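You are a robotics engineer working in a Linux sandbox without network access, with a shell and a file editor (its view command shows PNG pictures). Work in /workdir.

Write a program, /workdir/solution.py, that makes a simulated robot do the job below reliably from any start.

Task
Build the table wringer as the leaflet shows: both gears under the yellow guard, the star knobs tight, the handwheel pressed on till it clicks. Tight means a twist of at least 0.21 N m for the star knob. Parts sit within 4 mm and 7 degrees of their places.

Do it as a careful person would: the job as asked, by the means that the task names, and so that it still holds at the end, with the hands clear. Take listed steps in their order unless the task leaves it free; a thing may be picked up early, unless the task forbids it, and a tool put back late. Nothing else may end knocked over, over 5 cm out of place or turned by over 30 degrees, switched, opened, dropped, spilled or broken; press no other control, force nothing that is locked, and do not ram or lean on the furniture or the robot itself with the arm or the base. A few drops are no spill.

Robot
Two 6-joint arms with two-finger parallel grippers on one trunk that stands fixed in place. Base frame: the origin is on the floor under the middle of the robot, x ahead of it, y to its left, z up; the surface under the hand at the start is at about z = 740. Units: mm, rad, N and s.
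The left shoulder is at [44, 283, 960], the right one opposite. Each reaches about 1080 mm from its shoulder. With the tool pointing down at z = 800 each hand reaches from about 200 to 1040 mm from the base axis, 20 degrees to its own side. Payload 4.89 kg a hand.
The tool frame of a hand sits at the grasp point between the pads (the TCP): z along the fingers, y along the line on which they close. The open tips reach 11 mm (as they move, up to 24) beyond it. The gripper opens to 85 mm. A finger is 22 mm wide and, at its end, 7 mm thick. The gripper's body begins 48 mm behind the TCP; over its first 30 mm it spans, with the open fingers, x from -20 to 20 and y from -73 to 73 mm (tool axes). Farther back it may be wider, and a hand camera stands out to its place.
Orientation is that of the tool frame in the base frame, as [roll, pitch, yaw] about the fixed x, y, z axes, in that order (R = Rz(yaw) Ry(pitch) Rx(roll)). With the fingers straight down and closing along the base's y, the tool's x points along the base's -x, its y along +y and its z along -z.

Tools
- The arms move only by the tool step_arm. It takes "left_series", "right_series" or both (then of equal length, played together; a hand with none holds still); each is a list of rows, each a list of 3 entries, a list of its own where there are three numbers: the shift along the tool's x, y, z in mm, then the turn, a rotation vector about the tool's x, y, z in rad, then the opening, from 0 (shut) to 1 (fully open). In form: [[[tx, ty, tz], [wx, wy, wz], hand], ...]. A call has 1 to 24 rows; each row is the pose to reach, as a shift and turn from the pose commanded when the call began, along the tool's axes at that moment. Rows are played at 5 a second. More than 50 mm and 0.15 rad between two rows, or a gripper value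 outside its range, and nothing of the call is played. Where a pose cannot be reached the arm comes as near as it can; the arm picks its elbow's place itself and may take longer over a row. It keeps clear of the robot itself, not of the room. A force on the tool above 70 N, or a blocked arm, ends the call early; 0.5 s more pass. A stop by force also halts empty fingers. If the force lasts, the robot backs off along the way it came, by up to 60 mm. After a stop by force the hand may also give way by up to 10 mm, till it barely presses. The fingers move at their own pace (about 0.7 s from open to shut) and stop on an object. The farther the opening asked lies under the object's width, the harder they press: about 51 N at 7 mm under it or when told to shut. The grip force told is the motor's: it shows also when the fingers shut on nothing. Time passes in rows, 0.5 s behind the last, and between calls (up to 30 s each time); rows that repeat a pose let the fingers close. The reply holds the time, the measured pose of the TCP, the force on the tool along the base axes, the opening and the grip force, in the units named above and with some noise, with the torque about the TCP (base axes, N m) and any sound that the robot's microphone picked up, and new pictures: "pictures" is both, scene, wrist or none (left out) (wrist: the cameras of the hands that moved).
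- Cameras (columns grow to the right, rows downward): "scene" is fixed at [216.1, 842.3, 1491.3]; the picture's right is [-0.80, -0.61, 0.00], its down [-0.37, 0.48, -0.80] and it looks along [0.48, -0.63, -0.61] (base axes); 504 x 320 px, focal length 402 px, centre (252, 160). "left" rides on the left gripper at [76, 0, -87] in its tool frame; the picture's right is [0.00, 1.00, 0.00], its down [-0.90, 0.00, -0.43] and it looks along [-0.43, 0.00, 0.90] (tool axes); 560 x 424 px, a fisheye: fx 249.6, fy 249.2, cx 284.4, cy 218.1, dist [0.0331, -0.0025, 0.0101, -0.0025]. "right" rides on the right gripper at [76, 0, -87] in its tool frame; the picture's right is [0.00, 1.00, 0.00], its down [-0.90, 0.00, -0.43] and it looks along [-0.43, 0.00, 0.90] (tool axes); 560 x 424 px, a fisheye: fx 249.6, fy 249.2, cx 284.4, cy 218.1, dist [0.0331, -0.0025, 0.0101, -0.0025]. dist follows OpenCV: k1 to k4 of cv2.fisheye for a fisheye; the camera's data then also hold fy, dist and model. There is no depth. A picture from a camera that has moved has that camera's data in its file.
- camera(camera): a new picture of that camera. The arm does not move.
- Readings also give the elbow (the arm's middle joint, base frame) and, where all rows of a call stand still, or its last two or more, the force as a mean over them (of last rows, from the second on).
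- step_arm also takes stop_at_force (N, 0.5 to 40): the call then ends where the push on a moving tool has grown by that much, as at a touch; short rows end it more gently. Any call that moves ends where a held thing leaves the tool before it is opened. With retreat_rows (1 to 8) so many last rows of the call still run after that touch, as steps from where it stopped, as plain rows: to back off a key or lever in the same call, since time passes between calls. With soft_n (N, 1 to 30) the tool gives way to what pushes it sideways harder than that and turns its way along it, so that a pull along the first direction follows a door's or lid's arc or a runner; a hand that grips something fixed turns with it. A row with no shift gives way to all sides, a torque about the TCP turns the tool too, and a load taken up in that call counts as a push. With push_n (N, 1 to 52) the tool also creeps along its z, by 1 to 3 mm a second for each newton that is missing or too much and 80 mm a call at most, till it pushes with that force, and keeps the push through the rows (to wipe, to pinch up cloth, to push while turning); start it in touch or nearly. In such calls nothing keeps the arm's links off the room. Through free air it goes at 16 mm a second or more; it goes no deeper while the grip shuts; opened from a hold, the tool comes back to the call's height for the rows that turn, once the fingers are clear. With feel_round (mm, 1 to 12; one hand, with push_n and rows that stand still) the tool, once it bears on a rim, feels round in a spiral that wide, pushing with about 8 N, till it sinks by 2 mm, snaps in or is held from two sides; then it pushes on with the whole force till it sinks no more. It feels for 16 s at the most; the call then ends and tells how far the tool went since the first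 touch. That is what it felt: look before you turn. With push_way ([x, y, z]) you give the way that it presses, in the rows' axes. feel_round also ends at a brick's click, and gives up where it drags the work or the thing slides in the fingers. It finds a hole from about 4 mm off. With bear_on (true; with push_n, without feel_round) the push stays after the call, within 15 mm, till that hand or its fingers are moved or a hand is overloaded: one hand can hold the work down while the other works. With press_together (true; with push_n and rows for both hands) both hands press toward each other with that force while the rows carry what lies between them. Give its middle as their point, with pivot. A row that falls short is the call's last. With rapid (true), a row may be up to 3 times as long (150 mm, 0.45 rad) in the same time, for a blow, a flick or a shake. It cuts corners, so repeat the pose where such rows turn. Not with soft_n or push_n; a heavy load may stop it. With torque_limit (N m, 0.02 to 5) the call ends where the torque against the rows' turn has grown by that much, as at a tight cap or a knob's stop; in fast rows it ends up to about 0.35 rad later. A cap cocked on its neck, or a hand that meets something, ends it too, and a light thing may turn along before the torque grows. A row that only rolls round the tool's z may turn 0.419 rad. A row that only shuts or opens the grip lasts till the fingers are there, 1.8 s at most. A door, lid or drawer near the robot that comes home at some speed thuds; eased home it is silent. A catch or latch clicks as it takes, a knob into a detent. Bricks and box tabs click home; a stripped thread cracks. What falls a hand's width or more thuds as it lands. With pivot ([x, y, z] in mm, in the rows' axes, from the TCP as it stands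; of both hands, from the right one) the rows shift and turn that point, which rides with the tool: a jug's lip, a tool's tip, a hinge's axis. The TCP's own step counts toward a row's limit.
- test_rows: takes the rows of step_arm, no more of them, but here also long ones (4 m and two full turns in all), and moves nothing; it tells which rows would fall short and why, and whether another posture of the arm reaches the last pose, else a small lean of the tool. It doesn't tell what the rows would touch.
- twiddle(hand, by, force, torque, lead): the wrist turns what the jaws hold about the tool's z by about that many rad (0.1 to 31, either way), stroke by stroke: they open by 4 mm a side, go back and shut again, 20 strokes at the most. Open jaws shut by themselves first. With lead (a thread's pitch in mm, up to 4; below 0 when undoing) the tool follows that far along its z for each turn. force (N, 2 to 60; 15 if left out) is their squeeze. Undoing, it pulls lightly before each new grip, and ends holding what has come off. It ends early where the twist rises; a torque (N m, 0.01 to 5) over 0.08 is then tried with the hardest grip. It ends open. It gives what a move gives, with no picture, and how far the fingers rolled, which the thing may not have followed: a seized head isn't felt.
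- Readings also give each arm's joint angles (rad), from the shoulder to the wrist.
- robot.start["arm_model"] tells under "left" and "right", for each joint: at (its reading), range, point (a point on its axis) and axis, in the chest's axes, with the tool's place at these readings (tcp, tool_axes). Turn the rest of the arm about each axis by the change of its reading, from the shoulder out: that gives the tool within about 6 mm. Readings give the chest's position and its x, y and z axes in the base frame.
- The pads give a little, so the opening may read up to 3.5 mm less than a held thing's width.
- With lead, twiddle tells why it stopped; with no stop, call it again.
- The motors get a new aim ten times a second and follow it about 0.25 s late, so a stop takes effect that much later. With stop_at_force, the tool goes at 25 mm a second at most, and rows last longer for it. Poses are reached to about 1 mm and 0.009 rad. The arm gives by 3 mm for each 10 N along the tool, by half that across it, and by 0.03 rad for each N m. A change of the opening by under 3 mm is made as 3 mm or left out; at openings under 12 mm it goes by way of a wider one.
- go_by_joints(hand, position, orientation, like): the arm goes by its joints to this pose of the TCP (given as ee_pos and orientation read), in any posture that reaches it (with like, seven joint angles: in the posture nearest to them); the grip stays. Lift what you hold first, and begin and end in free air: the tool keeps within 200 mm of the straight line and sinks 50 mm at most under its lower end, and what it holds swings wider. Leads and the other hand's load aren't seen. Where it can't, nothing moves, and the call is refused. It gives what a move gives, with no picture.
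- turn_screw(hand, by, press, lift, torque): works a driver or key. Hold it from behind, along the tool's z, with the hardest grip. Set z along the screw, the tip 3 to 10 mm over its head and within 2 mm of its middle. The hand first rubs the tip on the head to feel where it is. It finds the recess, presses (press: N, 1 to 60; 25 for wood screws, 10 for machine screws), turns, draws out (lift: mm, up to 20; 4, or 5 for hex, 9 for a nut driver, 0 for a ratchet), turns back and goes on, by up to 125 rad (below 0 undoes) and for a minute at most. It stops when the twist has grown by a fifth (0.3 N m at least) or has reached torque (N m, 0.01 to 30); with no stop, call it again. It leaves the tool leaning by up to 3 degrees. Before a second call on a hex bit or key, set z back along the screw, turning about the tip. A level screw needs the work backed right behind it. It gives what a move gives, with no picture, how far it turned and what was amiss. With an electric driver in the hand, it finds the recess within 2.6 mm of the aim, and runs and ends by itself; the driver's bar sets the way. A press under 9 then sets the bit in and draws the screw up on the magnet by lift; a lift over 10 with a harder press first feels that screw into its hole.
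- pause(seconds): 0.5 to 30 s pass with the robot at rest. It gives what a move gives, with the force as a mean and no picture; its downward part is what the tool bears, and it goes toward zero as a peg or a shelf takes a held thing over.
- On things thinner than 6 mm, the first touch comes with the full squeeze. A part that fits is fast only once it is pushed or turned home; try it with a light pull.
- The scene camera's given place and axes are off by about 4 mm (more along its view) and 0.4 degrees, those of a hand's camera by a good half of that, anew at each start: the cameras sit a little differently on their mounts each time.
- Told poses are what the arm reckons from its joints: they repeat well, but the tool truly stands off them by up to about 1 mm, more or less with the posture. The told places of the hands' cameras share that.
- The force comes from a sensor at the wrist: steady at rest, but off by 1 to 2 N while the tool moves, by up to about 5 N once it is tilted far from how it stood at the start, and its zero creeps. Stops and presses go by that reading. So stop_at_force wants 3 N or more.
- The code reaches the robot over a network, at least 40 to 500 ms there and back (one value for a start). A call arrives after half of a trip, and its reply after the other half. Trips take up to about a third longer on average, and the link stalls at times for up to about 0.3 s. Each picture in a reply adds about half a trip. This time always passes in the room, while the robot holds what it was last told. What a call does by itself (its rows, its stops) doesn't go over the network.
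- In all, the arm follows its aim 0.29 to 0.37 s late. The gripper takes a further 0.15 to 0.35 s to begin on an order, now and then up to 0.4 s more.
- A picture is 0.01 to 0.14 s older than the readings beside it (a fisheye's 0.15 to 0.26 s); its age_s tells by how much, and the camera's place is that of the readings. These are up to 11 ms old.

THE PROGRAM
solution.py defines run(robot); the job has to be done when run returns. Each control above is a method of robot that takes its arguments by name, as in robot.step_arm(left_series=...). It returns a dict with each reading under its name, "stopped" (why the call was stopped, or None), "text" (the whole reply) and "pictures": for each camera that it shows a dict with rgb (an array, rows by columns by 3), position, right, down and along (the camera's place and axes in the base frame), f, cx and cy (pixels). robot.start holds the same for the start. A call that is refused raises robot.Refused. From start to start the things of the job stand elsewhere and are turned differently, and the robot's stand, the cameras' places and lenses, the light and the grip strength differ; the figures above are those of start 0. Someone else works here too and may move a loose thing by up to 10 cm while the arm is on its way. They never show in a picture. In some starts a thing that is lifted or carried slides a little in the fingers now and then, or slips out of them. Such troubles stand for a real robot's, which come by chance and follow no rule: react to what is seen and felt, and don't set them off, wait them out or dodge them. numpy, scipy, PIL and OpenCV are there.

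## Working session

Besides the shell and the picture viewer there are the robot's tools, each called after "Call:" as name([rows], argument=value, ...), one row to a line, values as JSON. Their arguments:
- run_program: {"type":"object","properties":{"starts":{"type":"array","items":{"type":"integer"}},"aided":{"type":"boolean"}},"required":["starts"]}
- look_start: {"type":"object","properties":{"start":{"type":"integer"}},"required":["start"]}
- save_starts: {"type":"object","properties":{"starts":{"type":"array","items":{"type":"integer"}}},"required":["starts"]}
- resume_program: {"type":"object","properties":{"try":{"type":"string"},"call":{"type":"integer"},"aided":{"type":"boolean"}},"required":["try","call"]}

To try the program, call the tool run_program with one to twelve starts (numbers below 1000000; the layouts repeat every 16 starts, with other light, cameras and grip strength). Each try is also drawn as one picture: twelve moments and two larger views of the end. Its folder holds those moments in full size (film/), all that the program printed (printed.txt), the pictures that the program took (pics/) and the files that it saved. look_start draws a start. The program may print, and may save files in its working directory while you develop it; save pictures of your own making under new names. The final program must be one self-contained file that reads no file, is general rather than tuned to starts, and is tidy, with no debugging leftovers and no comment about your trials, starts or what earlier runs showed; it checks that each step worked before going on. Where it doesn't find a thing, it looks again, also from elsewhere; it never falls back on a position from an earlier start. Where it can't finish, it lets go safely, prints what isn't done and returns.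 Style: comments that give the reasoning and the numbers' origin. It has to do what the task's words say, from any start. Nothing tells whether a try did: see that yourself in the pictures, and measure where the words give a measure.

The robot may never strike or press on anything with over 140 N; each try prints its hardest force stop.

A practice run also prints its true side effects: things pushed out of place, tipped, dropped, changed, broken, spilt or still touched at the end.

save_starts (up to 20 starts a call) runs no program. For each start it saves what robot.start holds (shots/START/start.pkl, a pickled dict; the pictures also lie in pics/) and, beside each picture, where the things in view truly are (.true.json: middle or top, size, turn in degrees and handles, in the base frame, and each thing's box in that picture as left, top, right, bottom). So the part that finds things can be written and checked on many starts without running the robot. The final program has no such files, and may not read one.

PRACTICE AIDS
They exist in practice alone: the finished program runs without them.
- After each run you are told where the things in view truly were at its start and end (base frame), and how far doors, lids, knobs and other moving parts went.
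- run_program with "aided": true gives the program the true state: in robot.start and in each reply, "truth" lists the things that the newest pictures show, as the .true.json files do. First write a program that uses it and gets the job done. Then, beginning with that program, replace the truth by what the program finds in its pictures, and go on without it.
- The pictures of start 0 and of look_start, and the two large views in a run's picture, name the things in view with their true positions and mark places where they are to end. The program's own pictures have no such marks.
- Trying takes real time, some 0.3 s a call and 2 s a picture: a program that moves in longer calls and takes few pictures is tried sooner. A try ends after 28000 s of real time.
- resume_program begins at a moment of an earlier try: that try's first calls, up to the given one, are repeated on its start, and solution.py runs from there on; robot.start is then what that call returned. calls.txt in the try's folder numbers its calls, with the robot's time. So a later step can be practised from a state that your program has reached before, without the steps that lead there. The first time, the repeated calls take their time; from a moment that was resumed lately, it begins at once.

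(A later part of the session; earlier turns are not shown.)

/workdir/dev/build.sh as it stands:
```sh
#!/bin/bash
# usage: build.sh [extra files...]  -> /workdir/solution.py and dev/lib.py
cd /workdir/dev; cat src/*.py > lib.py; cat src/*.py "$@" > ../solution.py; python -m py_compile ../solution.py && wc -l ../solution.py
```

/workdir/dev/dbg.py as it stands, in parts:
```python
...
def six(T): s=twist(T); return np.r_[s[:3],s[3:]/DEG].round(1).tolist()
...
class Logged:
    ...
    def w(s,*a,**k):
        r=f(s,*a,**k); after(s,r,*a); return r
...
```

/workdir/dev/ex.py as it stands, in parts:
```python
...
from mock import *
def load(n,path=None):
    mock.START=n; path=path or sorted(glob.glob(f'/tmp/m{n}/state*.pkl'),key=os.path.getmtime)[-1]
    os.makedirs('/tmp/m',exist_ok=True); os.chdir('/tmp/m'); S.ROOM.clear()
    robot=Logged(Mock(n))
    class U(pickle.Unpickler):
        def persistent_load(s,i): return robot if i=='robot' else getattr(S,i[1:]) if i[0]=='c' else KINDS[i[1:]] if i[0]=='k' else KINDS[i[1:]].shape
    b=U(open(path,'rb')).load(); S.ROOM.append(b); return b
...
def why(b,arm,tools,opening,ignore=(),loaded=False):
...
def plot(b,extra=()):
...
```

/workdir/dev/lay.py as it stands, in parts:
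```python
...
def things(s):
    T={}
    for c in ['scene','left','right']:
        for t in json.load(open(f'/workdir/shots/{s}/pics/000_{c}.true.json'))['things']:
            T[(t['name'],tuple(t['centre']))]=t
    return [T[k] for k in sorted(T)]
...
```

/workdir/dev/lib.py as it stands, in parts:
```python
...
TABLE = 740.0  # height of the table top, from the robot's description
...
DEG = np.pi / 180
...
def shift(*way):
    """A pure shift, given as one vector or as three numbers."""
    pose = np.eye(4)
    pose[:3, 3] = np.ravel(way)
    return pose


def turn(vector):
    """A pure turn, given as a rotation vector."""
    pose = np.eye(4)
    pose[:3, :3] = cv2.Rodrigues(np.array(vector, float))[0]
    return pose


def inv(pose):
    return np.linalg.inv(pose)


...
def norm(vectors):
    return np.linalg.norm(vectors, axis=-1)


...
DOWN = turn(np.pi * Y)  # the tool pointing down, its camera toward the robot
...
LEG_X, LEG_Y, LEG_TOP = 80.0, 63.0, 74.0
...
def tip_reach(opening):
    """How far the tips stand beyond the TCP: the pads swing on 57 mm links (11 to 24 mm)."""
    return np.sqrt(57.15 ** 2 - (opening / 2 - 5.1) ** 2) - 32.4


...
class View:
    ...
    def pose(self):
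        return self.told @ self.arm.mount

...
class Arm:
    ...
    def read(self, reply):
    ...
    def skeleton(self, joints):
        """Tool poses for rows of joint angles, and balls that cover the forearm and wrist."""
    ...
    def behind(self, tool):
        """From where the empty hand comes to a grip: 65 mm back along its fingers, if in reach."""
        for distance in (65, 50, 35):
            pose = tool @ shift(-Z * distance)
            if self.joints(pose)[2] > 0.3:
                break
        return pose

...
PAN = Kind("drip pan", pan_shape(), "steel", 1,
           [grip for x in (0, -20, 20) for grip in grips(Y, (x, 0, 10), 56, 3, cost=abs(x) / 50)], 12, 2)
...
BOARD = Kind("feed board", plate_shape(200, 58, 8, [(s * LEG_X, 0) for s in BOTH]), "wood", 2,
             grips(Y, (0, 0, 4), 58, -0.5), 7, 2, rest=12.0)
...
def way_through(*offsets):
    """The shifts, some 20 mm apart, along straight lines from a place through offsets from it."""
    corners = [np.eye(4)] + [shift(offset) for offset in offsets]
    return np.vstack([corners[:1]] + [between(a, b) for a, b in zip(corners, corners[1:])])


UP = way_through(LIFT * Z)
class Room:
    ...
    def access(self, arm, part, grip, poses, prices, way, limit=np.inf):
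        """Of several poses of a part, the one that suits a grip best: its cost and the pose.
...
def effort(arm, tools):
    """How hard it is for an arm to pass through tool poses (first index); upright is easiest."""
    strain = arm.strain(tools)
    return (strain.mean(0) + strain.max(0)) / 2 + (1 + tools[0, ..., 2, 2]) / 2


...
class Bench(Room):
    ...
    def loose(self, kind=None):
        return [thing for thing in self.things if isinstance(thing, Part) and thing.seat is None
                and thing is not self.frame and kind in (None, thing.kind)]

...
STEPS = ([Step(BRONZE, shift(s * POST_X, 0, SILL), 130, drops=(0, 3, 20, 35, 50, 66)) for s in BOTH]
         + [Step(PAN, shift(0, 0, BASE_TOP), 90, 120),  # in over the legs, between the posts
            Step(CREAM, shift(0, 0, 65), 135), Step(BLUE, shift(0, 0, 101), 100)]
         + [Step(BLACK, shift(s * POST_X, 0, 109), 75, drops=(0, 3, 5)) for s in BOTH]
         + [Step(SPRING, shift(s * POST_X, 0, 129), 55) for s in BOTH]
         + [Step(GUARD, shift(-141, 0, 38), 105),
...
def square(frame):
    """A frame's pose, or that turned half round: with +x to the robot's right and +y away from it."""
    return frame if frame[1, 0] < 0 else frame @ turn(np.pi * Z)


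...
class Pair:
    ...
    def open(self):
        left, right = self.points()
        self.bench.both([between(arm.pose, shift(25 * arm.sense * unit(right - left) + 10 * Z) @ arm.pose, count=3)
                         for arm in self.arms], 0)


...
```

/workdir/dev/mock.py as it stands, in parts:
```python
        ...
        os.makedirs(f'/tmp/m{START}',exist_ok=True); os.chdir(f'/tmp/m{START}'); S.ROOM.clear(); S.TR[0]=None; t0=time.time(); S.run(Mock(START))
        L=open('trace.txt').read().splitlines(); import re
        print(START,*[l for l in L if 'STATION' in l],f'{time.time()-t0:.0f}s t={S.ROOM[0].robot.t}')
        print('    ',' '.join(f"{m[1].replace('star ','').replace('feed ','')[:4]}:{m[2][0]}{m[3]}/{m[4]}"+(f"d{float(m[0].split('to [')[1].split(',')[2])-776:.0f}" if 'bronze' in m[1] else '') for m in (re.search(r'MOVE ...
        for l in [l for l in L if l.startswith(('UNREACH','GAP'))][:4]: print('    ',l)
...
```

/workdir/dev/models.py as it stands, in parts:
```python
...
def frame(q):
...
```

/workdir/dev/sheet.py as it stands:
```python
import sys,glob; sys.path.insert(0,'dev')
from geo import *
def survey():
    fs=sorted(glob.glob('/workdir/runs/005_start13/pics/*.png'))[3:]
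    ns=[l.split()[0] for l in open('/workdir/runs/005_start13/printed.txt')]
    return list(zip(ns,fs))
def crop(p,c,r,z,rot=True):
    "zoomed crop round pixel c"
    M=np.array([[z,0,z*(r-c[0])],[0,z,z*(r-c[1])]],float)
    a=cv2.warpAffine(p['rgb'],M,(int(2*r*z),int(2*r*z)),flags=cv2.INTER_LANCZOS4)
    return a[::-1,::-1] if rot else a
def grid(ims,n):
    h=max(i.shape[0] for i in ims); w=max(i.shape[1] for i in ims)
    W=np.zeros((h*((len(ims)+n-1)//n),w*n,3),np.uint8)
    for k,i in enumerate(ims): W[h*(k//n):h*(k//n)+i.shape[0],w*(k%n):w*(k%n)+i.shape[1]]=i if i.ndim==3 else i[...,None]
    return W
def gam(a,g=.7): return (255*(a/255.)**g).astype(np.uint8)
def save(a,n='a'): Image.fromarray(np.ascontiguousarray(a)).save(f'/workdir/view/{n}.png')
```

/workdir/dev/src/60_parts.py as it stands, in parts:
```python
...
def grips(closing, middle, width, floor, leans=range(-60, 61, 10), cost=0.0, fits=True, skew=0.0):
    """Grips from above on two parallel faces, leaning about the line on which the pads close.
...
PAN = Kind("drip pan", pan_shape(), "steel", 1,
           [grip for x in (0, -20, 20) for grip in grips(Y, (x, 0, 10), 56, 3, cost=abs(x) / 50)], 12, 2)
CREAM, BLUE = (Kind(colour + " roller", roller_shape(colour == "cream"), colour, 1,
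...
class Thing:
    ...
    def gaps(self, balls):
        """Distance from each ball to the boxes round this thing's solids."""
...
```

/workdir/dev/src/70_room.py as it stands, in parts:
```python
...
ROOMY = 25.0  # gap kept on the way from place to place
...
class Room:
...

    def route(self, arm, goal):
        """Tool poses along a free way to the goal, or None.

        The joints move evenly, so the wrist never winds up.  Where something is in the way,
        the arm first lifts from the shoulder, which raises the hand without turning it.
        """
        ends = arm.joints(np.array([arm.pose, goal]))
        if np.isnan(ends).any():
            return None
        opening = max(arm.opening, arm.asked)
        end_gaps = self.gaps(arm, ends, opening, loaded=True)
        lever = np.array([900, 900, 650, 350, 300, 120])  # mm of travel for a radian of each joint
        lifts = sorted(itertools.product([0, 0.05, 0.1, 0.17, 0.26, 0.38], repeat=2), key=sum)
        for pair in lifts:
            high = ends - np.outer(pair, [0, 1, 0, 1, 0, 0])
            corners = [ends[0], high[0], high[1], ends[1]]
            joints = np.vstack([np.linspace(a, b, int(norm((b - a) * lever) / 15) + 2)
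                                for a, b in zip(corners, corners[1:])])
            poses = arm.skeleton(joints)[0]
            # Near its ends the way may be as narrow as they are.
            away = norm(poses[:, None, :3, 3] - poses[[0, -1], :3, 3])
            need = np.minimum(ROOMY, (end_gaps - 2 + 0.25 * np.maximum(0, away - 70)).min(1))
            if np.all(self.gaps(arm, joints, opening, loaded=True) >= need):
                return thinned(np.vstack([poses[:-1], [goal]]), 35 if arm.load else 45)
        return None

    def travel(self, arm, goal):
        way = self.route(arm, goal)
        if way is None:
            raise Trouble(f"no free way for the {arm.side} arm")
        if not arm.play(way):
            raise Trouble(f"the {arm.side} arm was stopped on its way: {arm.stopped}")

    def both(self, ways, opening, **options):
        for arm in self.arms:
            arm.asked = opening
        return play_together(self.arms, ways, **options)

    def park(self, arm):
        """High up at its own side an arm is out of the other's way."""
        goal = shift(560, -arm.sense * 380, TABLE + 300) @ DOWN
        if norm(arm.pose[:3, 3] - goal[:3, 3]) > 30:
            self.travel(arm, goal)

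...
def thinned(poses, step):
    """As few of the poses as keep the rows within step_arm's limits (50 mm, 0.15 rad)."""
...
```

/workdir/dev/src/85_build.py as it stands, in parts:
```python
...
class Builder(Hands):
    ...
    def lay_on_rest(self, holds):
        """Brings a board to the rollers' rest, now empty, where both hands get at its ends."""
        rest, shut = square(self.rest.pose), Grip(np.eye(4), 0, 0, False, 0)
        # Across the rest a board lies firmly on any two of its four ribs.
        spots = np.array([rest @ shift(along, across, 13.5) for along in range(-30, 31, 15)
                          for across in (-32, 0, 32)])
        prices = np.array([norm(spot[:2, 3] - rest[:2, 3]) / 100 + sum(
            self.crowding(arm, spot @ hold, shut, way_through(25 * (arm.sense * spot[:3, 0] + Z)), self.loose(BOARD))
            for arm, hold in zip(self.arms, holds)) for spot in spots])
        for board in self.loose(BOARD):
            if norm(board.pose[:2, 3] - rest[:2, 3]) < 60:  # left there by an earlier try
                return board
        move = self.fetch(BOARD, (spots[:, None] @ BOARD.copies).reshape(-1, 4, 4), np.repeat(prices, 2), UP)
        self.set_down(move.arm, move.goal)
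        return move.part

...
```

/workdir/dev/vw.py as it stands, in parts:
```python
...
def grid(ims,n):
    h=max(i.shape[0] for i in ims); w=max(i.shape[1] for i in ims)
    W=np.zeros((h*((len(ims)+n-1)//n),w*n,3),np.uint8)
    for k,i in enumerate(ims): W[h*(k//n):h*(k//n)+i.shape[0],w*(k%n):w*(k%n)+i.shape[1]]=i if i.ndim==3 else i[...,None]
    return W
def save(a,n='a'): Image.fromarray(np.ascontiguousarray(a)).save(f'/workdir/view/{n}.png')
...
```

View /workdir/view/a.png

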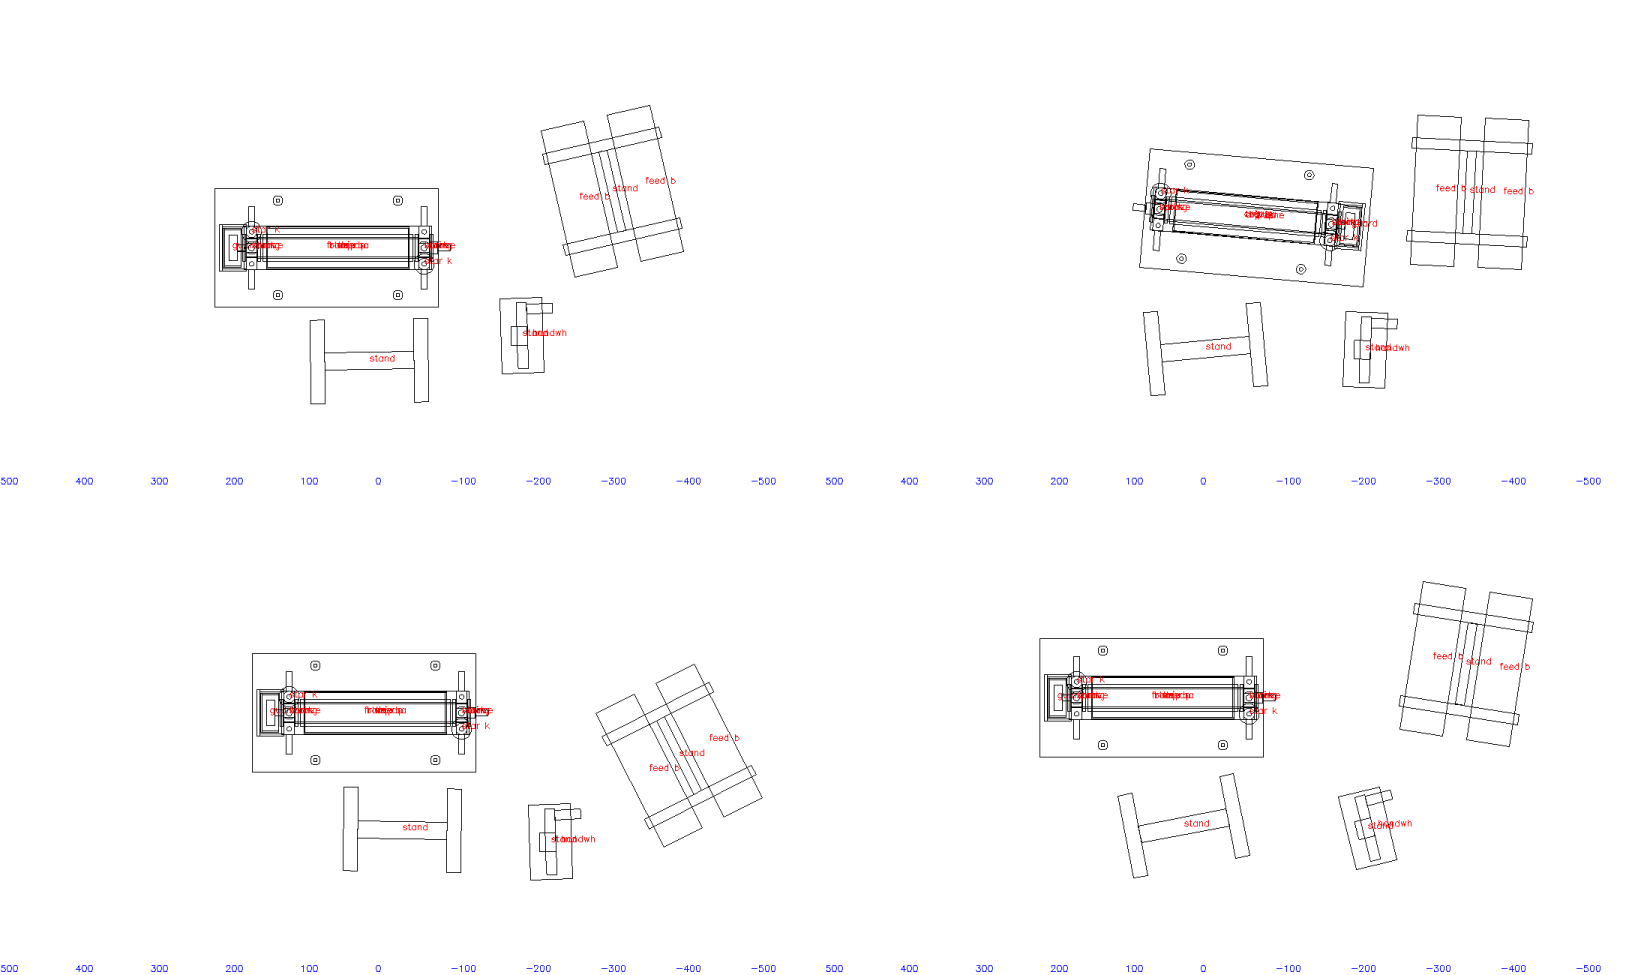

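```bash
cd /workdir/dev; python - <<'E'
from lay import things
import numpy as np
for n in range(16):
    T={t['name']:t for t in things(n)}
    if n==0: print([(k,t['size']) for k,t in T.items() if 'rest' in k or 'stand' in k or 'rack' in k])
    print(n,round(np.hypot(*(np.array(T['blue roller']['centre'])-T['cream roller']['centre'])[:2]),1),end='; ')
E
ls ../runs/022_start13/pics | tail -5; ls ../runs/022_start13/film; python - <<'E'
from PIL import Image
import glob
fs=sorted(glob.glob('/workdir/runs/021_start13/pics/*.png'),key=lambda f:int(f.split('/')[-1].split('_')[0]))[-6:]
print(fs)
W=Image.new('RGB',(560*3,424*2))
for i,f in enumerate(fs): W.paste(Image.open(f).rotate(180),(560*(i%3),424*(i//3)))
W.save('/workdir/view/a.png')
E
```

```text
[]
0 65.3; 1 65.6; 2 65.4; 3 65.7; 4 66.1; 5 65.9; 6 65.0; 7 66.0; 8 65.9; 9 65.5; 10 65.4; 11 65.7; 12 65.8; 13 64.5; 14 65.3; 15 65.5; 532_right.png
549_right.json
549_right.png
552_right.json
552_right.png
00_815s.png
01_815s.png
02_858s.png
03_858s.png
04_904s.png
05_904s.png
06_953s.png
07_953s.png
08_1004s.png
09_1004s.png
10_1023s.png
11_1023s.png
['/workdir/runs/021_start13/pics/479_right.png', '/workdir/runs/021_start13/pics/485_right.png', '/workdir/runs/021_start13/pics/488_right.png', '/workdir/runs/021_start13/pics/492_right.png', '/workdir/runs/021_start13/pics/505_right.png', '/workdir/runs/021_start13/pics/509_right.png']
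```

View /workdir/view/a.png

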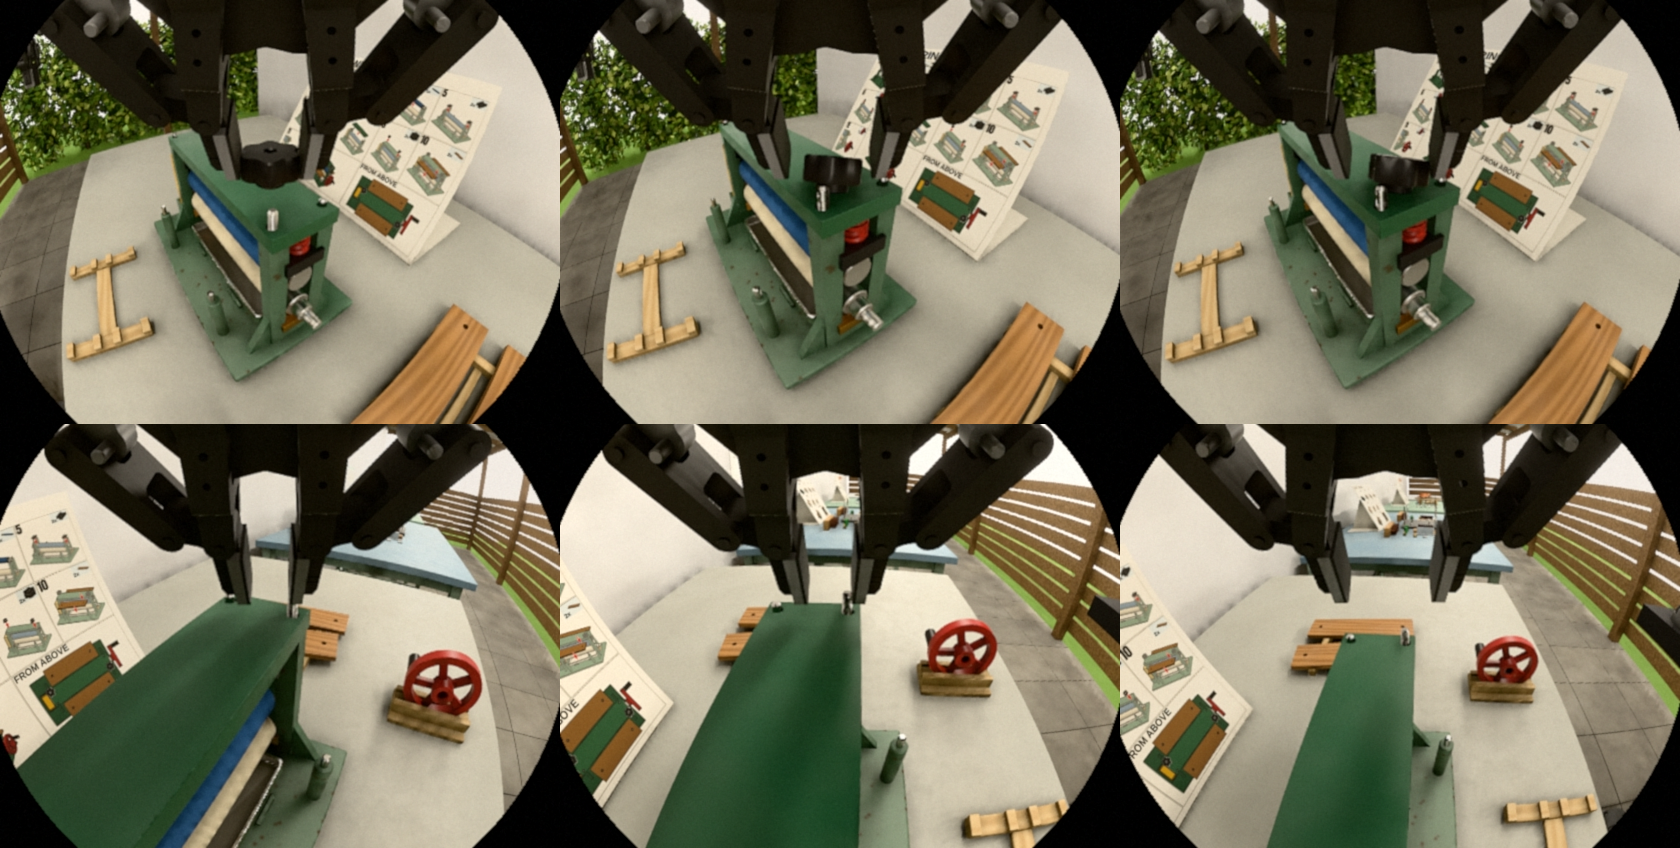

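```bash
cd /workdir/dev; cat > t24.py <<'E'
from ex import *
from vw import grid,save
ims=[]
for n in (1,5,8):
    b=load(n); ims.append(plot(b)[50:,150:1250]); w=b.loose(PAN)[0]
    print('layout',n,six(b.frame.pose),'pan',six(w.pose),[(a.side[0],round(min(b.access(a,w,g,w.pose@w.kind.copies,0,UP)[0] for g in PAN.holds),1)) for a in b.arms])
    st=STEPS[2]; door=-st.door*square(b.frame.pose)[:3,1]; way=way_through(st.rise*Z,st.rise*Z+door); res=[]
    for a in b.arms:
        for g in PAN.holds:
            for c in PAN.copies:
                tool=b.frame.pose@st.seat@c@g.pose; e=effort(a,(way@tool)[:,None])[0]
                if e<np.inf: res.append((round(e+g.cost,1),a.side,six(inv(b.frame.pose)@tool),why(b,a,way@tool,g.width,[w]),why(b,a,np.linspace(tool,a.behind(tool),5),g.opening,[w])))
    for r in sorted(res)[:3]: print('  ',r)
b=load(7); ims.append(plot(b)[50:,150:1250])
save(cv2.resize(grid(ims,2),None,fx=.75,fy=.75,interpolation=cv2.INTER_AREA))
E
python t24.py; for n in 7 11 13; do grep -B4 -m1 TROUBLE /tmp/m$n/trace.txt | cut -c1-200; done
```

```text
layout 1 [920.0, 25.0, 740.0, 0.0, 0.0, -90.0] pan [911.0, 349.0, 740.0, 0.0, 0.0, -2.0] [('l', np.float64(0.5)), ('r', inf)]
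   (np.float64(0.8), 'left', [-9.1, 0.0, 39.8, 0.0, 150.0, -0.0], ([(-12.7, 'frame', [0.0, 0.0, -167.0, 41.0]), (12.0, 'bronze block', [80.0, -6.0, -101.0, 20.0])], 'elbow 0.44'), ([(-12.7, 'frame', [0.0, 0.0, -167.0, 41.0]), (12.0, 'bronze block', [80.0, -6.0, -101.0, 20.0])], 'elbow 0.51'))
   (np.float64(0.8), 'left', [-9.1, 0.0, 39.8, 0.0, 150.0, -0.0], ([(-12.7, 'frame', [0.0, 0.0, -167.0, 41.0]), (12.0, 'bronze block', [80.0, -6.0, -101.0, 20.0])], 'elbow 0.44'), ([(-12.7, 'frame', [0.0, 0.0, -167.0, 41.0]), (12.0, 'bronze block', [80.0, -6.0, -101.0, 20.0])], 'elbow 0.51'))
   (np.float64(0.9), 'left', [-9.1, 0.0, 39.8, 173.9, -0.0, 46.6], ([(-12.7, 'frame', [0.0, 0.0, -167.0, 41.0]), (24.3, 'table', [-5.0, -34.0, 14.0, 6.0])], 'elbow 0.44'), ([(-12.7, 'frame', [0.0, 0.0, -167.0, 41.0]), (26.7, 'table', [-5.0, -40.0, 11.0, 6.0])], 'elbow 0.51'))
layout 5 [890.0, -125.0, 740.0, 0.0, 0.0, -90.0] pan [969.0, 232.0, 740.0, 0.0, 0.0, 18.0] [('l', np.float64(0.5)), ('r', inf)]
   (np.float64(0.1), 'right', [0.0, 0.0, 37.0, 180.0, 0.0, 0.0], ([(6.0, 'frame', [-5.0, -34.0, 14.0, 6.0]), (22.0, 'table', [-5.0, -34.0, 14.0, 6.0])], 'elbow 0.56'), ([(8.8, 'frame', [-5.0, -40.0, 11.0, 6.0]), (24.8, 'table', [-5.0, -40.0, 11.0, 6.0])], 'elbow 0.60'))
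   (np.float64(0.1), 'right', [0.0, 0.0, 37.0, 180.0, -0.0, 0.0], ([(6.0, 'frame', [-5.0, -34.0, 14.0, 6.0]), (22.0, 'table', [-5.0, -34.0, 14.0, 6.0])], 'elbow 0.56'), ([(8.8, 'frame', [-5.0, -40.0, 11.0, 6.0]), (24.8, 'table', [-5.0, -40.0, 11.0, 6.0])], 'elbow 0.60'))
   (np.float64(0.1), 'right', [2.6, 0.0, 38.6, -179.3, 0.0, 15.7], ([(-8.2, 'frame', [80.0, -6.0, -101.0, 20.0]), (23.0, 'table', [5.0, -34.0, 14.0, 6.0])], 'elbow 0.68'), ([(-10.3, 'frame', [80.0, -6.0, -101.0, 20.0]), (25.7, 'table', [5.0, -40.0, 11.0, 6.0])], 'elbow 0.73'))
layout 8 [910.0, -75.0, 740.0, 0.0, 0.0, -90.0] pan [968.0, 266.0, 740.0, 0.0, 0.0, 7.0] [('l', np.float64(0.5)), ('r', inf)]
   (np.float64(0.4), 'right', [5.6, 0.0, 39.5, -177.3, 0.0, 31.3], ([(-12.8, 'frame', [80.0, -6.0, -101.0, 20.0]), (23.8, 'table', [5.0, -34.0, 14.0, 6.0])], 'elbow 0.53'), ([(-12.8, 'frame', [80.0, -6.0, -101.0, 20.0]), (26.4, 'table', [5.0, -40.0, 11.0, 6.0])], 'elbow 0.61'))
   (np.float64(0.4), 'right', [5.6, 0.0, 39.5, -0.0, -160.0, -0.0], ([(7.8, 'frame', [-5.0, -34.0, 14.0, 6.0]), (23.8, 'table', [-5.0, -34.0, 14.0, 6.0])], 'elbow 0.53'), ([(2.7, 'frame', [-45.0, 6.0, -92.0, 13.0]), (26.4, 'table', [-5.0, -40.0, 11.0, 6.0])], 'elbow 0.61'))
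   (np.float64(0.4), 'right', [5.6, 0.0, 39.5, -0.0, -160.0, 0.0], ([(7.8, 'frame', [-5.0, -34.0, 14.0, 6.0]), (23.8, 'table', [-5.0, -34.0, 14.0, 6.0])], 'elbow 0.53'), ([(2.7, 'frame', [-45.0, 6.0, -92.0, 13.0]), (26.4, 'table', [-5.0, -40.0, 11.0, 6.0])], 'elbow 0.61'))
  78 t=171.6 take<take l3 p=[620.1, -304.1, 799.0] f=[0, 0, 0] o=35.0 g=50
  79 t=173.0 take<take l2 stop_at_force=10 p=[619.5, -308.4, 774.4] f=[0, 0, 0] o=35.0 g=50
  80 t=174.2 grip<take l1 p=[619.5, -308.4, 774.4] f=[0, 0, 0] o=24 g=50
  81 t=175.6 take<take l2 p=[619.5, -308.4, 814.4] f=[0, 0, 0] o=24 g=50
TROUBLE no free way for the left arm
  194 t=385.6 move<thread l2 r2 press_together=True push_n=12 p=[938.8, 177.3, 842.7] f=[0, 0, 0] o=58 g=50 p=[938.8, -77.3, 842.7] f=[0, 0, 0] o=58 g=50
  195 t=387.4 move<thread l4 r4 press_together=True push_n=12 p=[938.9, 177.3, 835.7] f=[0, 0, 0] o=58 g=50 p=[938.8, -77.3, 835.7] f=[0, 0, 0] o=58 g=50
  196 t=389.2 move<thread l4 r4 press_together=True push_n=12 p=[938.8, 177.3, 827.7] f=[0, 0, 0] o=58 g=50 p=[938.8, -77.3, 827.7] f=[0, 0, 0] o=58 g=50
  197 t=390.8 open<fit_board l3 r3 p=[938.8, 202.3, 837.7] f=[0, 0, 0] o=58 g=50 p=[938.8, -102.3, 837.7] f=[0, 0, 0] o=58 g=50
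TROUBLE no free way for the left arm
 SLIDE handwheel True [-1.5, -0.0, -0.0, -0.0, 0.0, 0.0]
  229 t=462.6 grip<let_go r1 p=[821.5, -188.8, 836.9] f=[0, 0, 0] o=25.4 g=50
  230 t=464.4 let_go<hang_wheel r4 p=[771.8, -191.4, 878.7] f=[0, 0, 0] o=25.4 g=50
JOB 18 pressing the handwheel on call 230 t 464.4 cpu 21
TROUBLE no free way for the right arm
```

View /workdir/view/a.png

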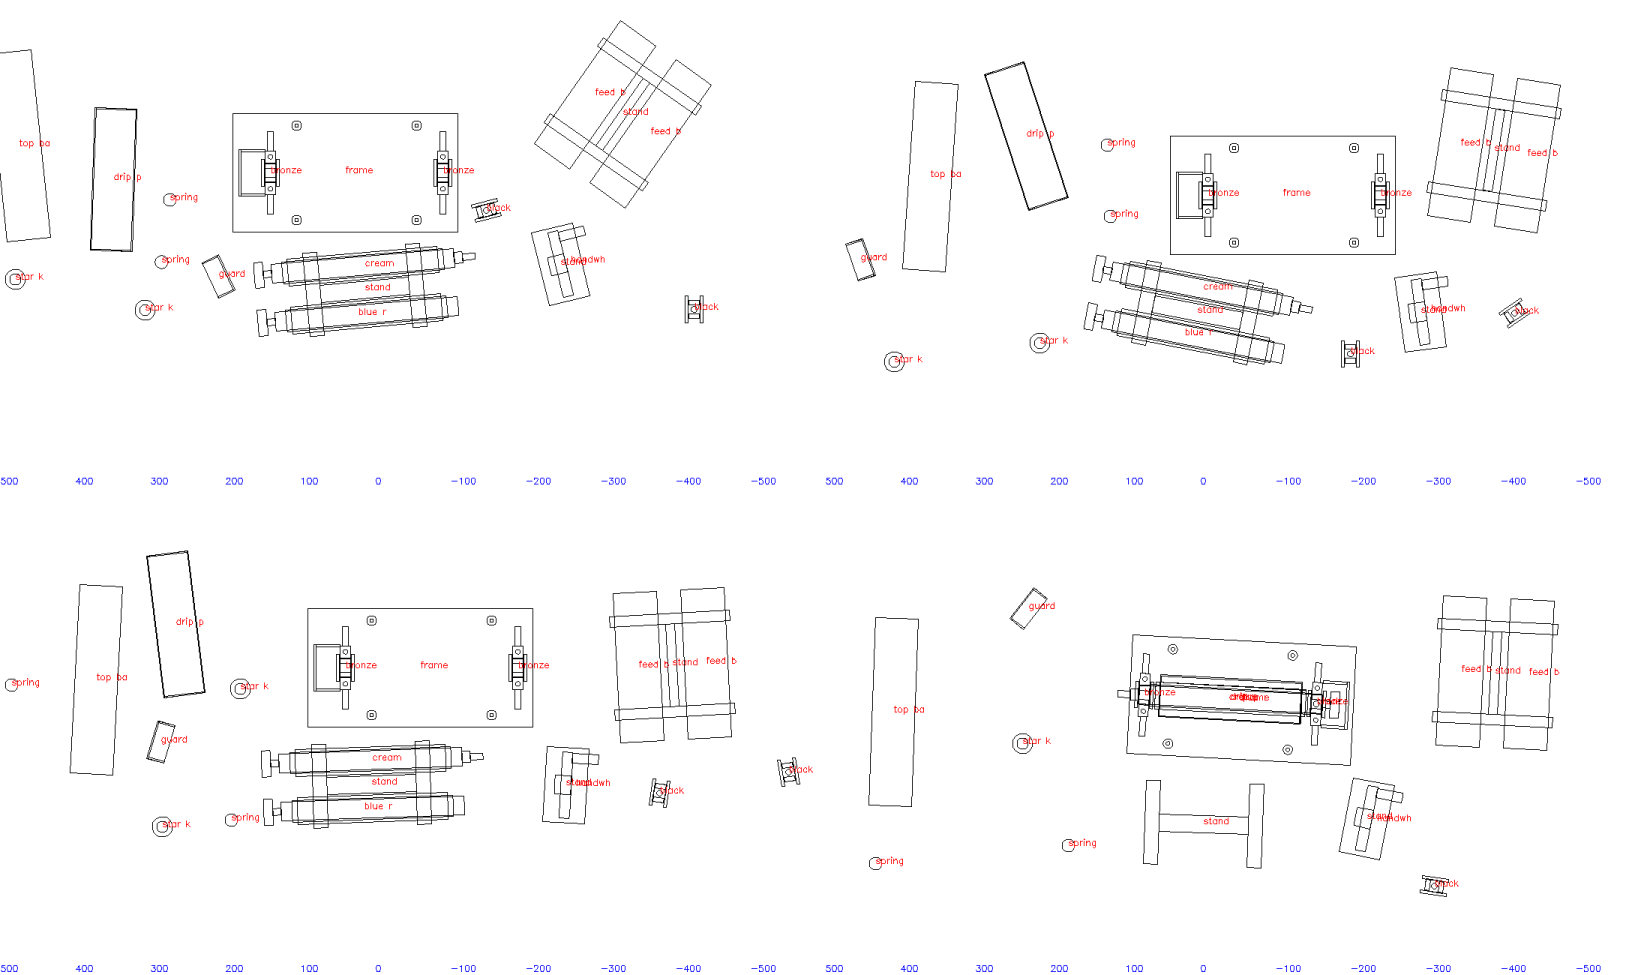

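```bash
cd /workdir/dev; python - <<'E'
p='src/70_room.py'; s=open(p).read()
a=s.index('    def route('); b=s.index('    def travel(')
s=s[:a]+'''    def route(self, arm, goal):
        """Tool poses along a free way to the goal, or None.

        The joints move evenly, so the wrist never winds up.  Where something is in the way,
        the hand first backs off along its fingers, or the arm lifts from the shoulder, which
        raises the hand without turning it.
        """
        tools = np.array([arm.pose, goal])
        ends, opening = arm.joints(tools), max(arm.opening, arm.asked)
        if np.isnan(ends).any():
            return None
        end_gaps = self.gaps(arm, ends, opening, loaded=True)
        lever = np.array([900, 900, 650, 350, 300, 120])  # mm of travel for a radian of each joint

        def through(corners):
            return np.vstack([np.linspace(a, b, int(norm((b - a) * lever) / 15) + 2)
                              for a, b in zip(corners, corners[1:])])

        def free(corners):
            joints = through(corners)
            away = norm(arm.skeleton(joints)[0][:, None, :3, 3] - tools[:, :3, 3])
            # Near its ends the way may be as narrow as they are.
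            need = np.minimum(ROOMY, (end_gaps - 2 + 0.25 * np.maximum(0, away - 70)).min(1))
            return np.all(self.gaps(arm, joints, opening, loaded=True) >= need)

        @functools.cache
        def outlet(end, back, lift):
            backed = arm.joints(tools[end] @ shift(-back * Z))
            corners = [ends[end], backed, backed - lift / 900 * np.array([0, 1, 0, 1, 0, 0])]
            return corners if not np.isnan(backed).any() and free(corners) else None

        detours = list(itertools.product((0, 60, 120), (0, 45, 90, 150, 230, 340)))
        for first, last in sorted(itertools.product(detours, repeat=2), key=np.sum):
            out, home = outlet(0, *first), outlet(1, *last)
            if out and home and free([out[-1], home[-1]]):
                poses = arm.skeleton(through(out + home[::-1]))[0]
                return thinned(np.vstack([poses[:-1], [goal]]), 35 if arm.load else 45)
        return None

'''+s[b:]
s=s.replace("goal = shift(560, -arm.sense * 380, TABLE + 300) @ DOWN","goal = shift(520, -arm.sense * 500, TABLE + 300) @ DOWN")
open(p,'w').write(s)
p='src/60_parts.py'; s=open(p).read()
s=s.replace("for x in (0, -20, 20) for grip in grips(Y, (x, 0, 10), 56, 3","for x in range(-60, 61, 20) for grip in grips(Y, (x, 0, 10), 56, 3")
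open(p,'w').write(s)
p='src/85_build.py'; s=open(p).read()
a=s.index("        # Across the rest a board lies"); b=s.index("        prices = np.array([norm(spot")
s=s[:a]+'''        # A board lies firmly on two neighbouring ribs of each rail; these pairs are 32.5 mm apart.
        spots = np.array([rest @ shift(0, (a + b) / 2, 13.5) @ turn(np.arctan2(b - a, 138) * Z) @ shift(along * X)
                          for a, b in itertools.product((-32.5, 0, 32.5), repeat=2) for along in (-22, 0, 22)])
'''+s[b:]
open(p,'w').write(s)
E
./build.sh dbg.py; cat > mm.sh <<'E'
#!/bin/bash
cd /workdir/dev; A=(); B=(); i=0; for n in "$@"; do if (( i++ % 2 )); then B+=($n); else A+=($n); fi; done
(OMP_NUM_THREADS=1 python mock.py ${A[@]} > /tmp/ma.txt 2>&1 &  OMP_NUM_THREADS=1 python mock.py ${B[@]} > /tmp/mb.txt 2>&1; wait); cat /tmp/ma.txt /tmp/mb.txt | grep -v -e Done -e 'jobs done 19' -e RuntimeW -e 'if m: T' | sed 's/, 740.0, -\?0.0, -\?0.0//g'
E
chmod +x mm.sh; sed -i 's/if op<getattr(a,.width.,0): op=a.width/if a.asked==0 and S.ROOM[0].done>2: a.width=0\n            if op<getattr(a,"width",0): op=a.width/' mock.py; ./mm.sh $(seq 0 15)
```

```text
1893 ../solution.py
   TROUBLE no grip brings a feed board to its place
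Not done: far feed board call 159
jobs done 15 of 19
0  STATION [873.4, 24.2, -100.0] -> [820.0, 50.0, -90.0] clear [] 23s t=312.4
     bron:l4.0/50d20 bron:l4.0/20d66 drip:l1.9/10 crea:l0.3/0 blue:l0.1/0 blac:l1.2/10 blac:r1.2/10 spri:l1.6/10 spri:l2.0/10 guar:l1.0/30 top :l0.9/10 knob:l1.8/0 knob:l2.0/10
   TROUBLE no grip brings a feed board to its place
Not done: far feed board call 165
jobs done 15 of 19
2  STATION [861.3, -60.1, 85.0] -> [861.3, -60.1, 85.0] clear [] 20s t=352.4
     bron:l4.6/40d66 bron:l4.3/10d66 drip:l3.4/20 crea:r0.3/15 blue:r0.5/15 blac:r1.2/20 blac:r1.6/20 spri:r1.6/0 spri:l1.6/10 guar:r1.6/30 top :l1.4/30 knob:r2.9/30 knob:l2.5/20
4  STATION [892.7, 16.2, -99.0] -> [860.0, 50.0, -90.0] clear [] 27s t=484.8
     bron:l4.0/10d66 bron:l4.1/20d66 drip:l2.7/10 crea:l0.1/15 blue:l0.1/15 blac:r1.9/40 blac:r1.2/20 spri:l1.6/10 spri:r2.0/20 guar:l1.0/10 top :l0.9/20 knob:l1.9/0 knob:l2.6/20 boar:r4.3/10 boar:r3.1/10 hand:r1.6/50
     GAP right 3.8 [665.3, -101.8, 784.9, 12.4, 148.1, 66.5]
     GAP right 3.0 [669.0, -88.3, 768.2, 12.4, 148.1, 66.5]
     GAP right 3.0 [669.0, -88.3, 768.2, 12.4, 148.1, 66.5]
     GAP right 3.0 [669.0, -88.3, 768.2, 12.4, 148.1, 66.5]
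   TROUBLE no grip brings a feed board to its place
Not done: far feed board call 160
jobs done 15 of 19
6  STATION [931.4, -8.6, -77.0] -> [870.0, 50.0, -90.0] clear [] 17s t=321.4
     bron:l4.0/10d66 bron:l4.3/20d66 drip:l2.0/10 crea:l0.1/15 blue:l0.1/15 blac:r2.0/40 blac:r1.2/20 spri:l1.6/10 spri:l3.6/20 guar:l1.0/10 top :l0.9/20 knob:l1.9/10 knob:l2.9/20
   TROUBLE no grip brings a drip pan to its place
Not done: drip pan call 45
jobs done 4 of 19
8  STATION [961.3, -139.9, -85.0] -> [910.0, -75.0, -90.0] clear [] 10s t=98.6
     bron:l4.1/20d66 bron:l5.5/20d-36 bron:r4.0/50d20
10  STATION [882.1, -91.7, -78.0] -> [830.0, -25.0, -90.0] clear [] 31s t=520.0
     bron:l4.0/10d66 bron:l4.7/30d66 drip:l2.0/10 crea:l0.1/15 blue:r0.3/0 blac:r1.2/20 blac:r1.7/30 spri:l1.6/10 spri:r2.0/20 guar:l0.8/10 guar:l0.6/20 top :l0.8/20 knob:l1.8/0 knob:l3.3/30 boar:r4.1/10 boar:r2.8/10 hand:r1.6/50
12  STATION [890.8, -124.9, -83.0] -> [860.0, -150.0, -90.0] clear [] 36s t=541.2
     bron:l4.0/20d66 bron:l5.2/20d-36 bron:r4.6/30d66 drip:l5.1/10 drip:r3.1/20 blue:r0.1/0 blac:l1.2/20 blac:r1.2/10 spri:r1.8/10 spri:r2.0/20 guar:l2.7/50 top :l1.9/40 knob:r2.4/20 knob:r2.3/20 boar:r4.1/10 boar:r2.9/10 hand:r1.6/50
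   TROUBLE no grip brings a handwheel to its place
Not done: handwheel call 217
jobs done 17 of 19
14  STATION [865.9, -50.1, 98.0] -> [865.9, -50.1, 98.0] clear [] 30s t=460.8
     bron:r4.1/20d66 bron:l4.0/10d66 drip:l2.4/20 crea:r0.2/15 blue:r0.4/15 blac:r1.2/20 blac:r2.1/10 spri:r1.8/0 spri:l1.6/10 guar:r2.4/40 top :l1.1/30 knob:r1.9/10 knob:l2.0/10 boar:r4.2/10 boar:r2.8/10
1  STATION [948.6, 72.1, -84.0] -> [920.0, 25.0, -90.0] clear [] 40s t=544.8
     bron:l4.0/50d20 bron:l4.0/50d20 drip:l5.2/20 drip:l3.7/30 crea:l0.2/30 blue:l0.7/15 blac:r2.6/50 blac:r1.3/20 spri:l1.7/10 spri:l3.3/30 guar:l1.7/20 top :l1.8/40 knob:l2.9/20 knob:l3.2/20 knob:r2.3/10 boar:r4.3/20 boar:r3.1/30 hand:r1.6/50
   TROUBLE no grip brings a feed board to its place
Not done: far feed board call 172
jobs done 15 of 19
3  STATION [918.6, -8.3, -107.0] -> [850.0, 0.0, -90.0] clear [] 22s t=348.4
     bron:r4.0/50d20 bron:r4.2/0d66 drip:l3.8/20 drip:l2.0/10 crea:l0.1/15 blue:l0.4/15 blac:r1.7/30 blac:r1.6/10 spri:l1.6/10 spri:l2.4/20 guar:l1.1/10 top :l0.9/20 knob:l1.9/10 knob:l3.4/30
   TROUBLE no grip brings a drip pan to its place
Not done: drip pan call 65
jobs done 4 of 19
5  STATION [986.7, -80.8, -99.0] -> [890.0, -125.0, -90.0] clear ['black block', 'bronze block'] 12s t=131.0
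     blac:r0.4/10 bron:l2.0/20d-36 bron:l4.0/50d20 bron:l5.1/20d-36 bron:r4.0/50d20
   TROUBLE no grip brings a feed board to its place
Not done: near feed board call 202
jobs done 16 of 19
7  STATION [867.8, -40.0, 87.0] -> [867.8, -40.0, 87.0] clear [] 27s t=442.2
     bron:l4.0/50d20 bron:l4.0/10d66 drip:l2.8/20 crea:r0.2/15 blue:r1.3/15 blac:r1.2/20 blac:l1.4/10 spri:r1.6/0 spri:l1.6/10 guar:l2.7/30 guar:r1.0/10 top :l1.3/30 knob:r2.9/30 knob:l2.4/20 boar:r4.1/10
9  STATION [854.0, -122.0, -94.0] -> [854.0, -122.0, -94.0] clear [] 36s t=532.2
     bron:l4.0/50d20 bron:l5.1/20d-36 bron:r4.0/20d66 drip:l4.3/20 drip:r2.1/10 blue:r0.1/0 blac:r1.2/20 blac:r1.2/10 spri:l1.7/10 spri:r2.6/30 guar:l0.8/20 top :l1.8/40 knob:r2.6/20 knob:r1.8/0 boar:r4.1/10 boar:r2.8/20 hand:r1.6/50
     GAP right 2.0 [781.0, -260.1, 836.6, 5.9, 164.8, 68.2]
     GAP right 0.6 [780.4, -268.4, 839.9, 5.9, 164.8, 68.2]
11  STATION [903.4, 67.4, -104.0] -> [870.0, 50.0, -90.0] clear [] 25s t=509.6
     bron:l4.0/50d20 bron:l4.0/50d20 drip:l2.0/10 crea:l0.3/15 blue:l0.4/15 blac:l1.3/20 blac:r1.2/20 spri:l1.6/10 spri:l2.1/20 guar:l2.1/30 guar:l1.0/10 top :l0.9/20 knob:l1.9/10 knob:l2.9/20 boar:r4.1/10 boar:r2.8/10 hand:r1.6/50
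13  STATION [851.8, -39.0, -87.0] -> [851.8, -39.0, -87.0] clear [] 32s t=511.2
     bron:l4.0/10d66 bron:l9.6/42d-36 bron:l4.5/30d66 drip:l2.9/10 crea:l0.2/15 blue:r0.1/15 blac:r1.2/20 blac:r1.2/20 spri:l1.6/10 spri:r1.6/0 guar:l1.2/20 top :l1.0/20 knob:l1.9/10 knob:r2.3/20 boar:r4.1/10 boar:r2.8/10 hand:r1.6/50
15  STATION [847.7, -3.0, -91.0] -> [847.7, -3.0, -91.0] clear [] 28s t=528.4
     bron:l4.5/20d66 bron:l9.2/42d-36 bron:r4.1/20d66 drip:l2.0/10 crea:l0.1/15 blue:r0.1/15 blac:l1.2/20 blac:r1.2/20 spri:l1.6/10 spri:l2.3/20 guar:l1.9/20 guar:l1.1/10 top :l0.9/20 knob:l1.9/10 knob:l3.3/30 boar:r4.3/10 boar:r3.0/10 hand:r1.6/50
     GAP right 3.2 [782.6, -128.2, 842.6, 1.4, 165.9, 68.7]
     GAP right 0.9 [782.6, -128.2, 840.2, 1.4, 165.9, 68.7]
     GAP right -1.5 [782.5, -128.2, 837.9, 1.4, 165.9, 68.7]
     GAP right -1.5 [782.5, -128.2, 837.9, 1.4, 165.9, 68.7]
```

```bash
cd /workdir/dev; cat > t25.py <<'E'
from ex import *
def pin(end,out,back,aside=0):
    out,back=out*DEG,back*DEG
    along = np.array([-end * np.sin(out), 0, -np.cos(out)])
    pose = shift(-along * tip_reach(0) - 7 * np.array([-end * np.cos(out), 0, np.sin(out)]))
    pose[:3, :3] = np.c_[-Y, np.cross(along, -Y), along]
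    return shift(end * 100, aside, 4.5) @ turn(back * X) @ pose
def gap(b,a,P,h):
    T=way_through(20*(a.sense*P[:3,0])+20*Z)@P@h
    if effort(a,T[:,None])[0]==np.inf: return -99
    return b.gaps(a,a.joints(T),0,b.loose(BOARD),alone=True).min()
for n in map(int,sys.argv[1:]):
    b=load(n,[f for f in sorted(glob.glob(f'/tmp/m{n}/state*.pkl'),key=os.path.getmtime)][15]); rest=square(b.rest.pose)
    spots = np.array([rest @ shift(0, (a + c) / 2, 13.5) @ turn(np.arctan2(c - a, 138) * Z) @ shift(along * X)
                          for a, c in itertools.product((-32.5, 0, 32.5), repeat=2) for along in (-22, 0, 22)])
    print('layout',n)
    geo=[(o,k) for k in (0,12,24) for o in (25,35,50)]
    G=np.array([[[gap(b,a,P,pin(a.sense,*g)) for g in geo] for P in spots] for a in b.arms])
    print('  rest ',[int(v) for v in G.min(0).max(0)])
    for far in (1,-1):
        P=square(b.frame.pose)@shift(0,far*LEG_Y,LEG_TOP)
        print('  seat',far,[[int(gap(b,a,P,pin(a.sense,*g,8*far))) for g in geo] for a in b.arms])
E
python t25.py 0 2 3 4 6 7 9 15
```

```text
Traceback (most recent call last):
  File "/workdir/dev/t25.py", line 13, in <module>
    b=load(n,[f for f in sorted(glob.glob(f'/tmp/m{n}/state*.pkl'),key=os.path.getmtime)][15]); rest=square(b.rest.pose)
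             ~~~~~~~~~~~~~~~~~~~~~~~~~~~~~~~~~~~~~~~~~~~~~~~~~~~~~~~~~~~~~~~~~~~~~~~~~~~~^^^^
IndexError: list index out of range
```

```bash
cd /workdir/dev; python - <<'E'
s=open('ex.py').read()
s=s.replace("def load(n,path=None):\n    mock.START=n; path=path or sorted(glob.glob(f'/tmp/m{n}/state*.pkl'),key=os.path.getmtime)[-1]",
"import re\ndef load(n,job=-1):\n    mock.START=n; path=f'/tmp/m{n}/state%s.pkl'%re.findall(r'JOB .* call (\\d+)',open(f'/tmp/m{n}/trace.txt').read())[job]")
open('ex.py','w').write(s)
s=open('t25.py').read()
s=s.replace("load(n,[f for f in sorted(glob.glob(f'/tmp/m{n}/state*.pkl'),key=os.path.getmtime)][15])","load(n,15)")
open('t25.py','w').write(s)
E
python t25.py 0 2 3 4 6 7 9 15
```

```text
layout 0
  rest  [16, 5, -4, 15, 13, 4, 14, 12, 9]
  seat 1 [[12, 16, 14, -4, -2, 10, -14, -8, 1], [5, 16, 14, 6, 10, 13, -6, -6, 1]]
  seat -1 [[16, 16, 14, 16, 17, 14, 16, 17, 15], [8, 16, 7, 16, 17, 6, 16, 17, 5]]
layout 2
  rest  [13, 8, -5, 12, 12, 0, 11, 11, 3]
  seat 1 [[-99, -99, 14, -3, -3, 10, -14, -8, 0], [4, 16, 14, 4, 10, 13, -6, -6, 1]]
  seat -1 [[16, 16, 14, 16, 17, 14, 16, 17, 15], [6, 16, 14, 16, 17, 14, 16, 16, 6]]
layout 3
  rest  [10, 3, 4, 12, 5, -3, 11, 11, 1]
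  seat 1 [[15, 16, 14, -3, -3, 10, -14, -8, 0], [7, 16, 14, 5, 10, 13, -6, -6, 1]]
  seat -1 [[16, 16, 14, 16, 17, 14, 16, 17, 15], [8, 16, 14, 14, 17, 14, 16, 17, 6]]
layout 4
  rest  [16, 14, -1, 15, 12, 9, 14, 12, 9]
  seat 1 [[12, 16, 14, -6, 1, 5, -14, -8, 1], [9, 16, 14, 2, 10, 13, -6, -6, 1]]
  seat -1 [[16, 16, 14, 16, 17, 14, 16, 17, 15], [6, 16, 11, 14, 17, 9, 16, 17, 8]]
layout 6
  rest  [16, 14, 6, 15, 13, 5, 14, 12, 9]
  seat 1 [[12, 16, 14, -9, 0, 6, -14, -8, 1], [-99, 16, 14, 4, 10, 13, -6, -6, 1]]
  seat -1 [[16, 16, 14, 16, 17, 14, 16, 17, 15], [6, 16, 14, 16, 17, 14, 16, 17, 15]]
layout 7
  rest  [16, 13, 3, 15, 13, 9, 14, 12, 9]
  seat 1 [[-99, 16, 14, -6, -1, 9, -14, -8, 1], [5, 16, 14, 1, 10, 13, -6, -6, 1]]
  seat -1 [[16, 16, 14, 16, 17, 14, 16, 17, 15], [3, 16, 14, 16, 16, 14, 16, 9, -2]]
layout 9
  rest  [16, 14, 10, 15, 13, 9, 14, 12, 9]
  seat 1 [[-99, -99, 14, -4, 0, 7, -14, -8, 0], [4, 16, 14, 4, 10, 13, -6, -6, 1]]
  seat -1 [[16, 16, 14, 16, 17, 14, 16, 17, 15], [6, 16, 6, 16, 17, 6, 16, 17, 6]]
layout 15
  rest  [16, 14, 10, 15, 13, 9, 14, 12, 9]
  seat 1 [[14, 16, 14, -4, 0, 7, -14, -8, 0], [9, 16, 14, 2, 10, 13, -6, -6, -5]]
  seat -1 [[16, 16, 14, 16, 17, 14, 16, 17, 15], [6, 9, -8, 14, 8, -8, 16, 4, -8]]
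```

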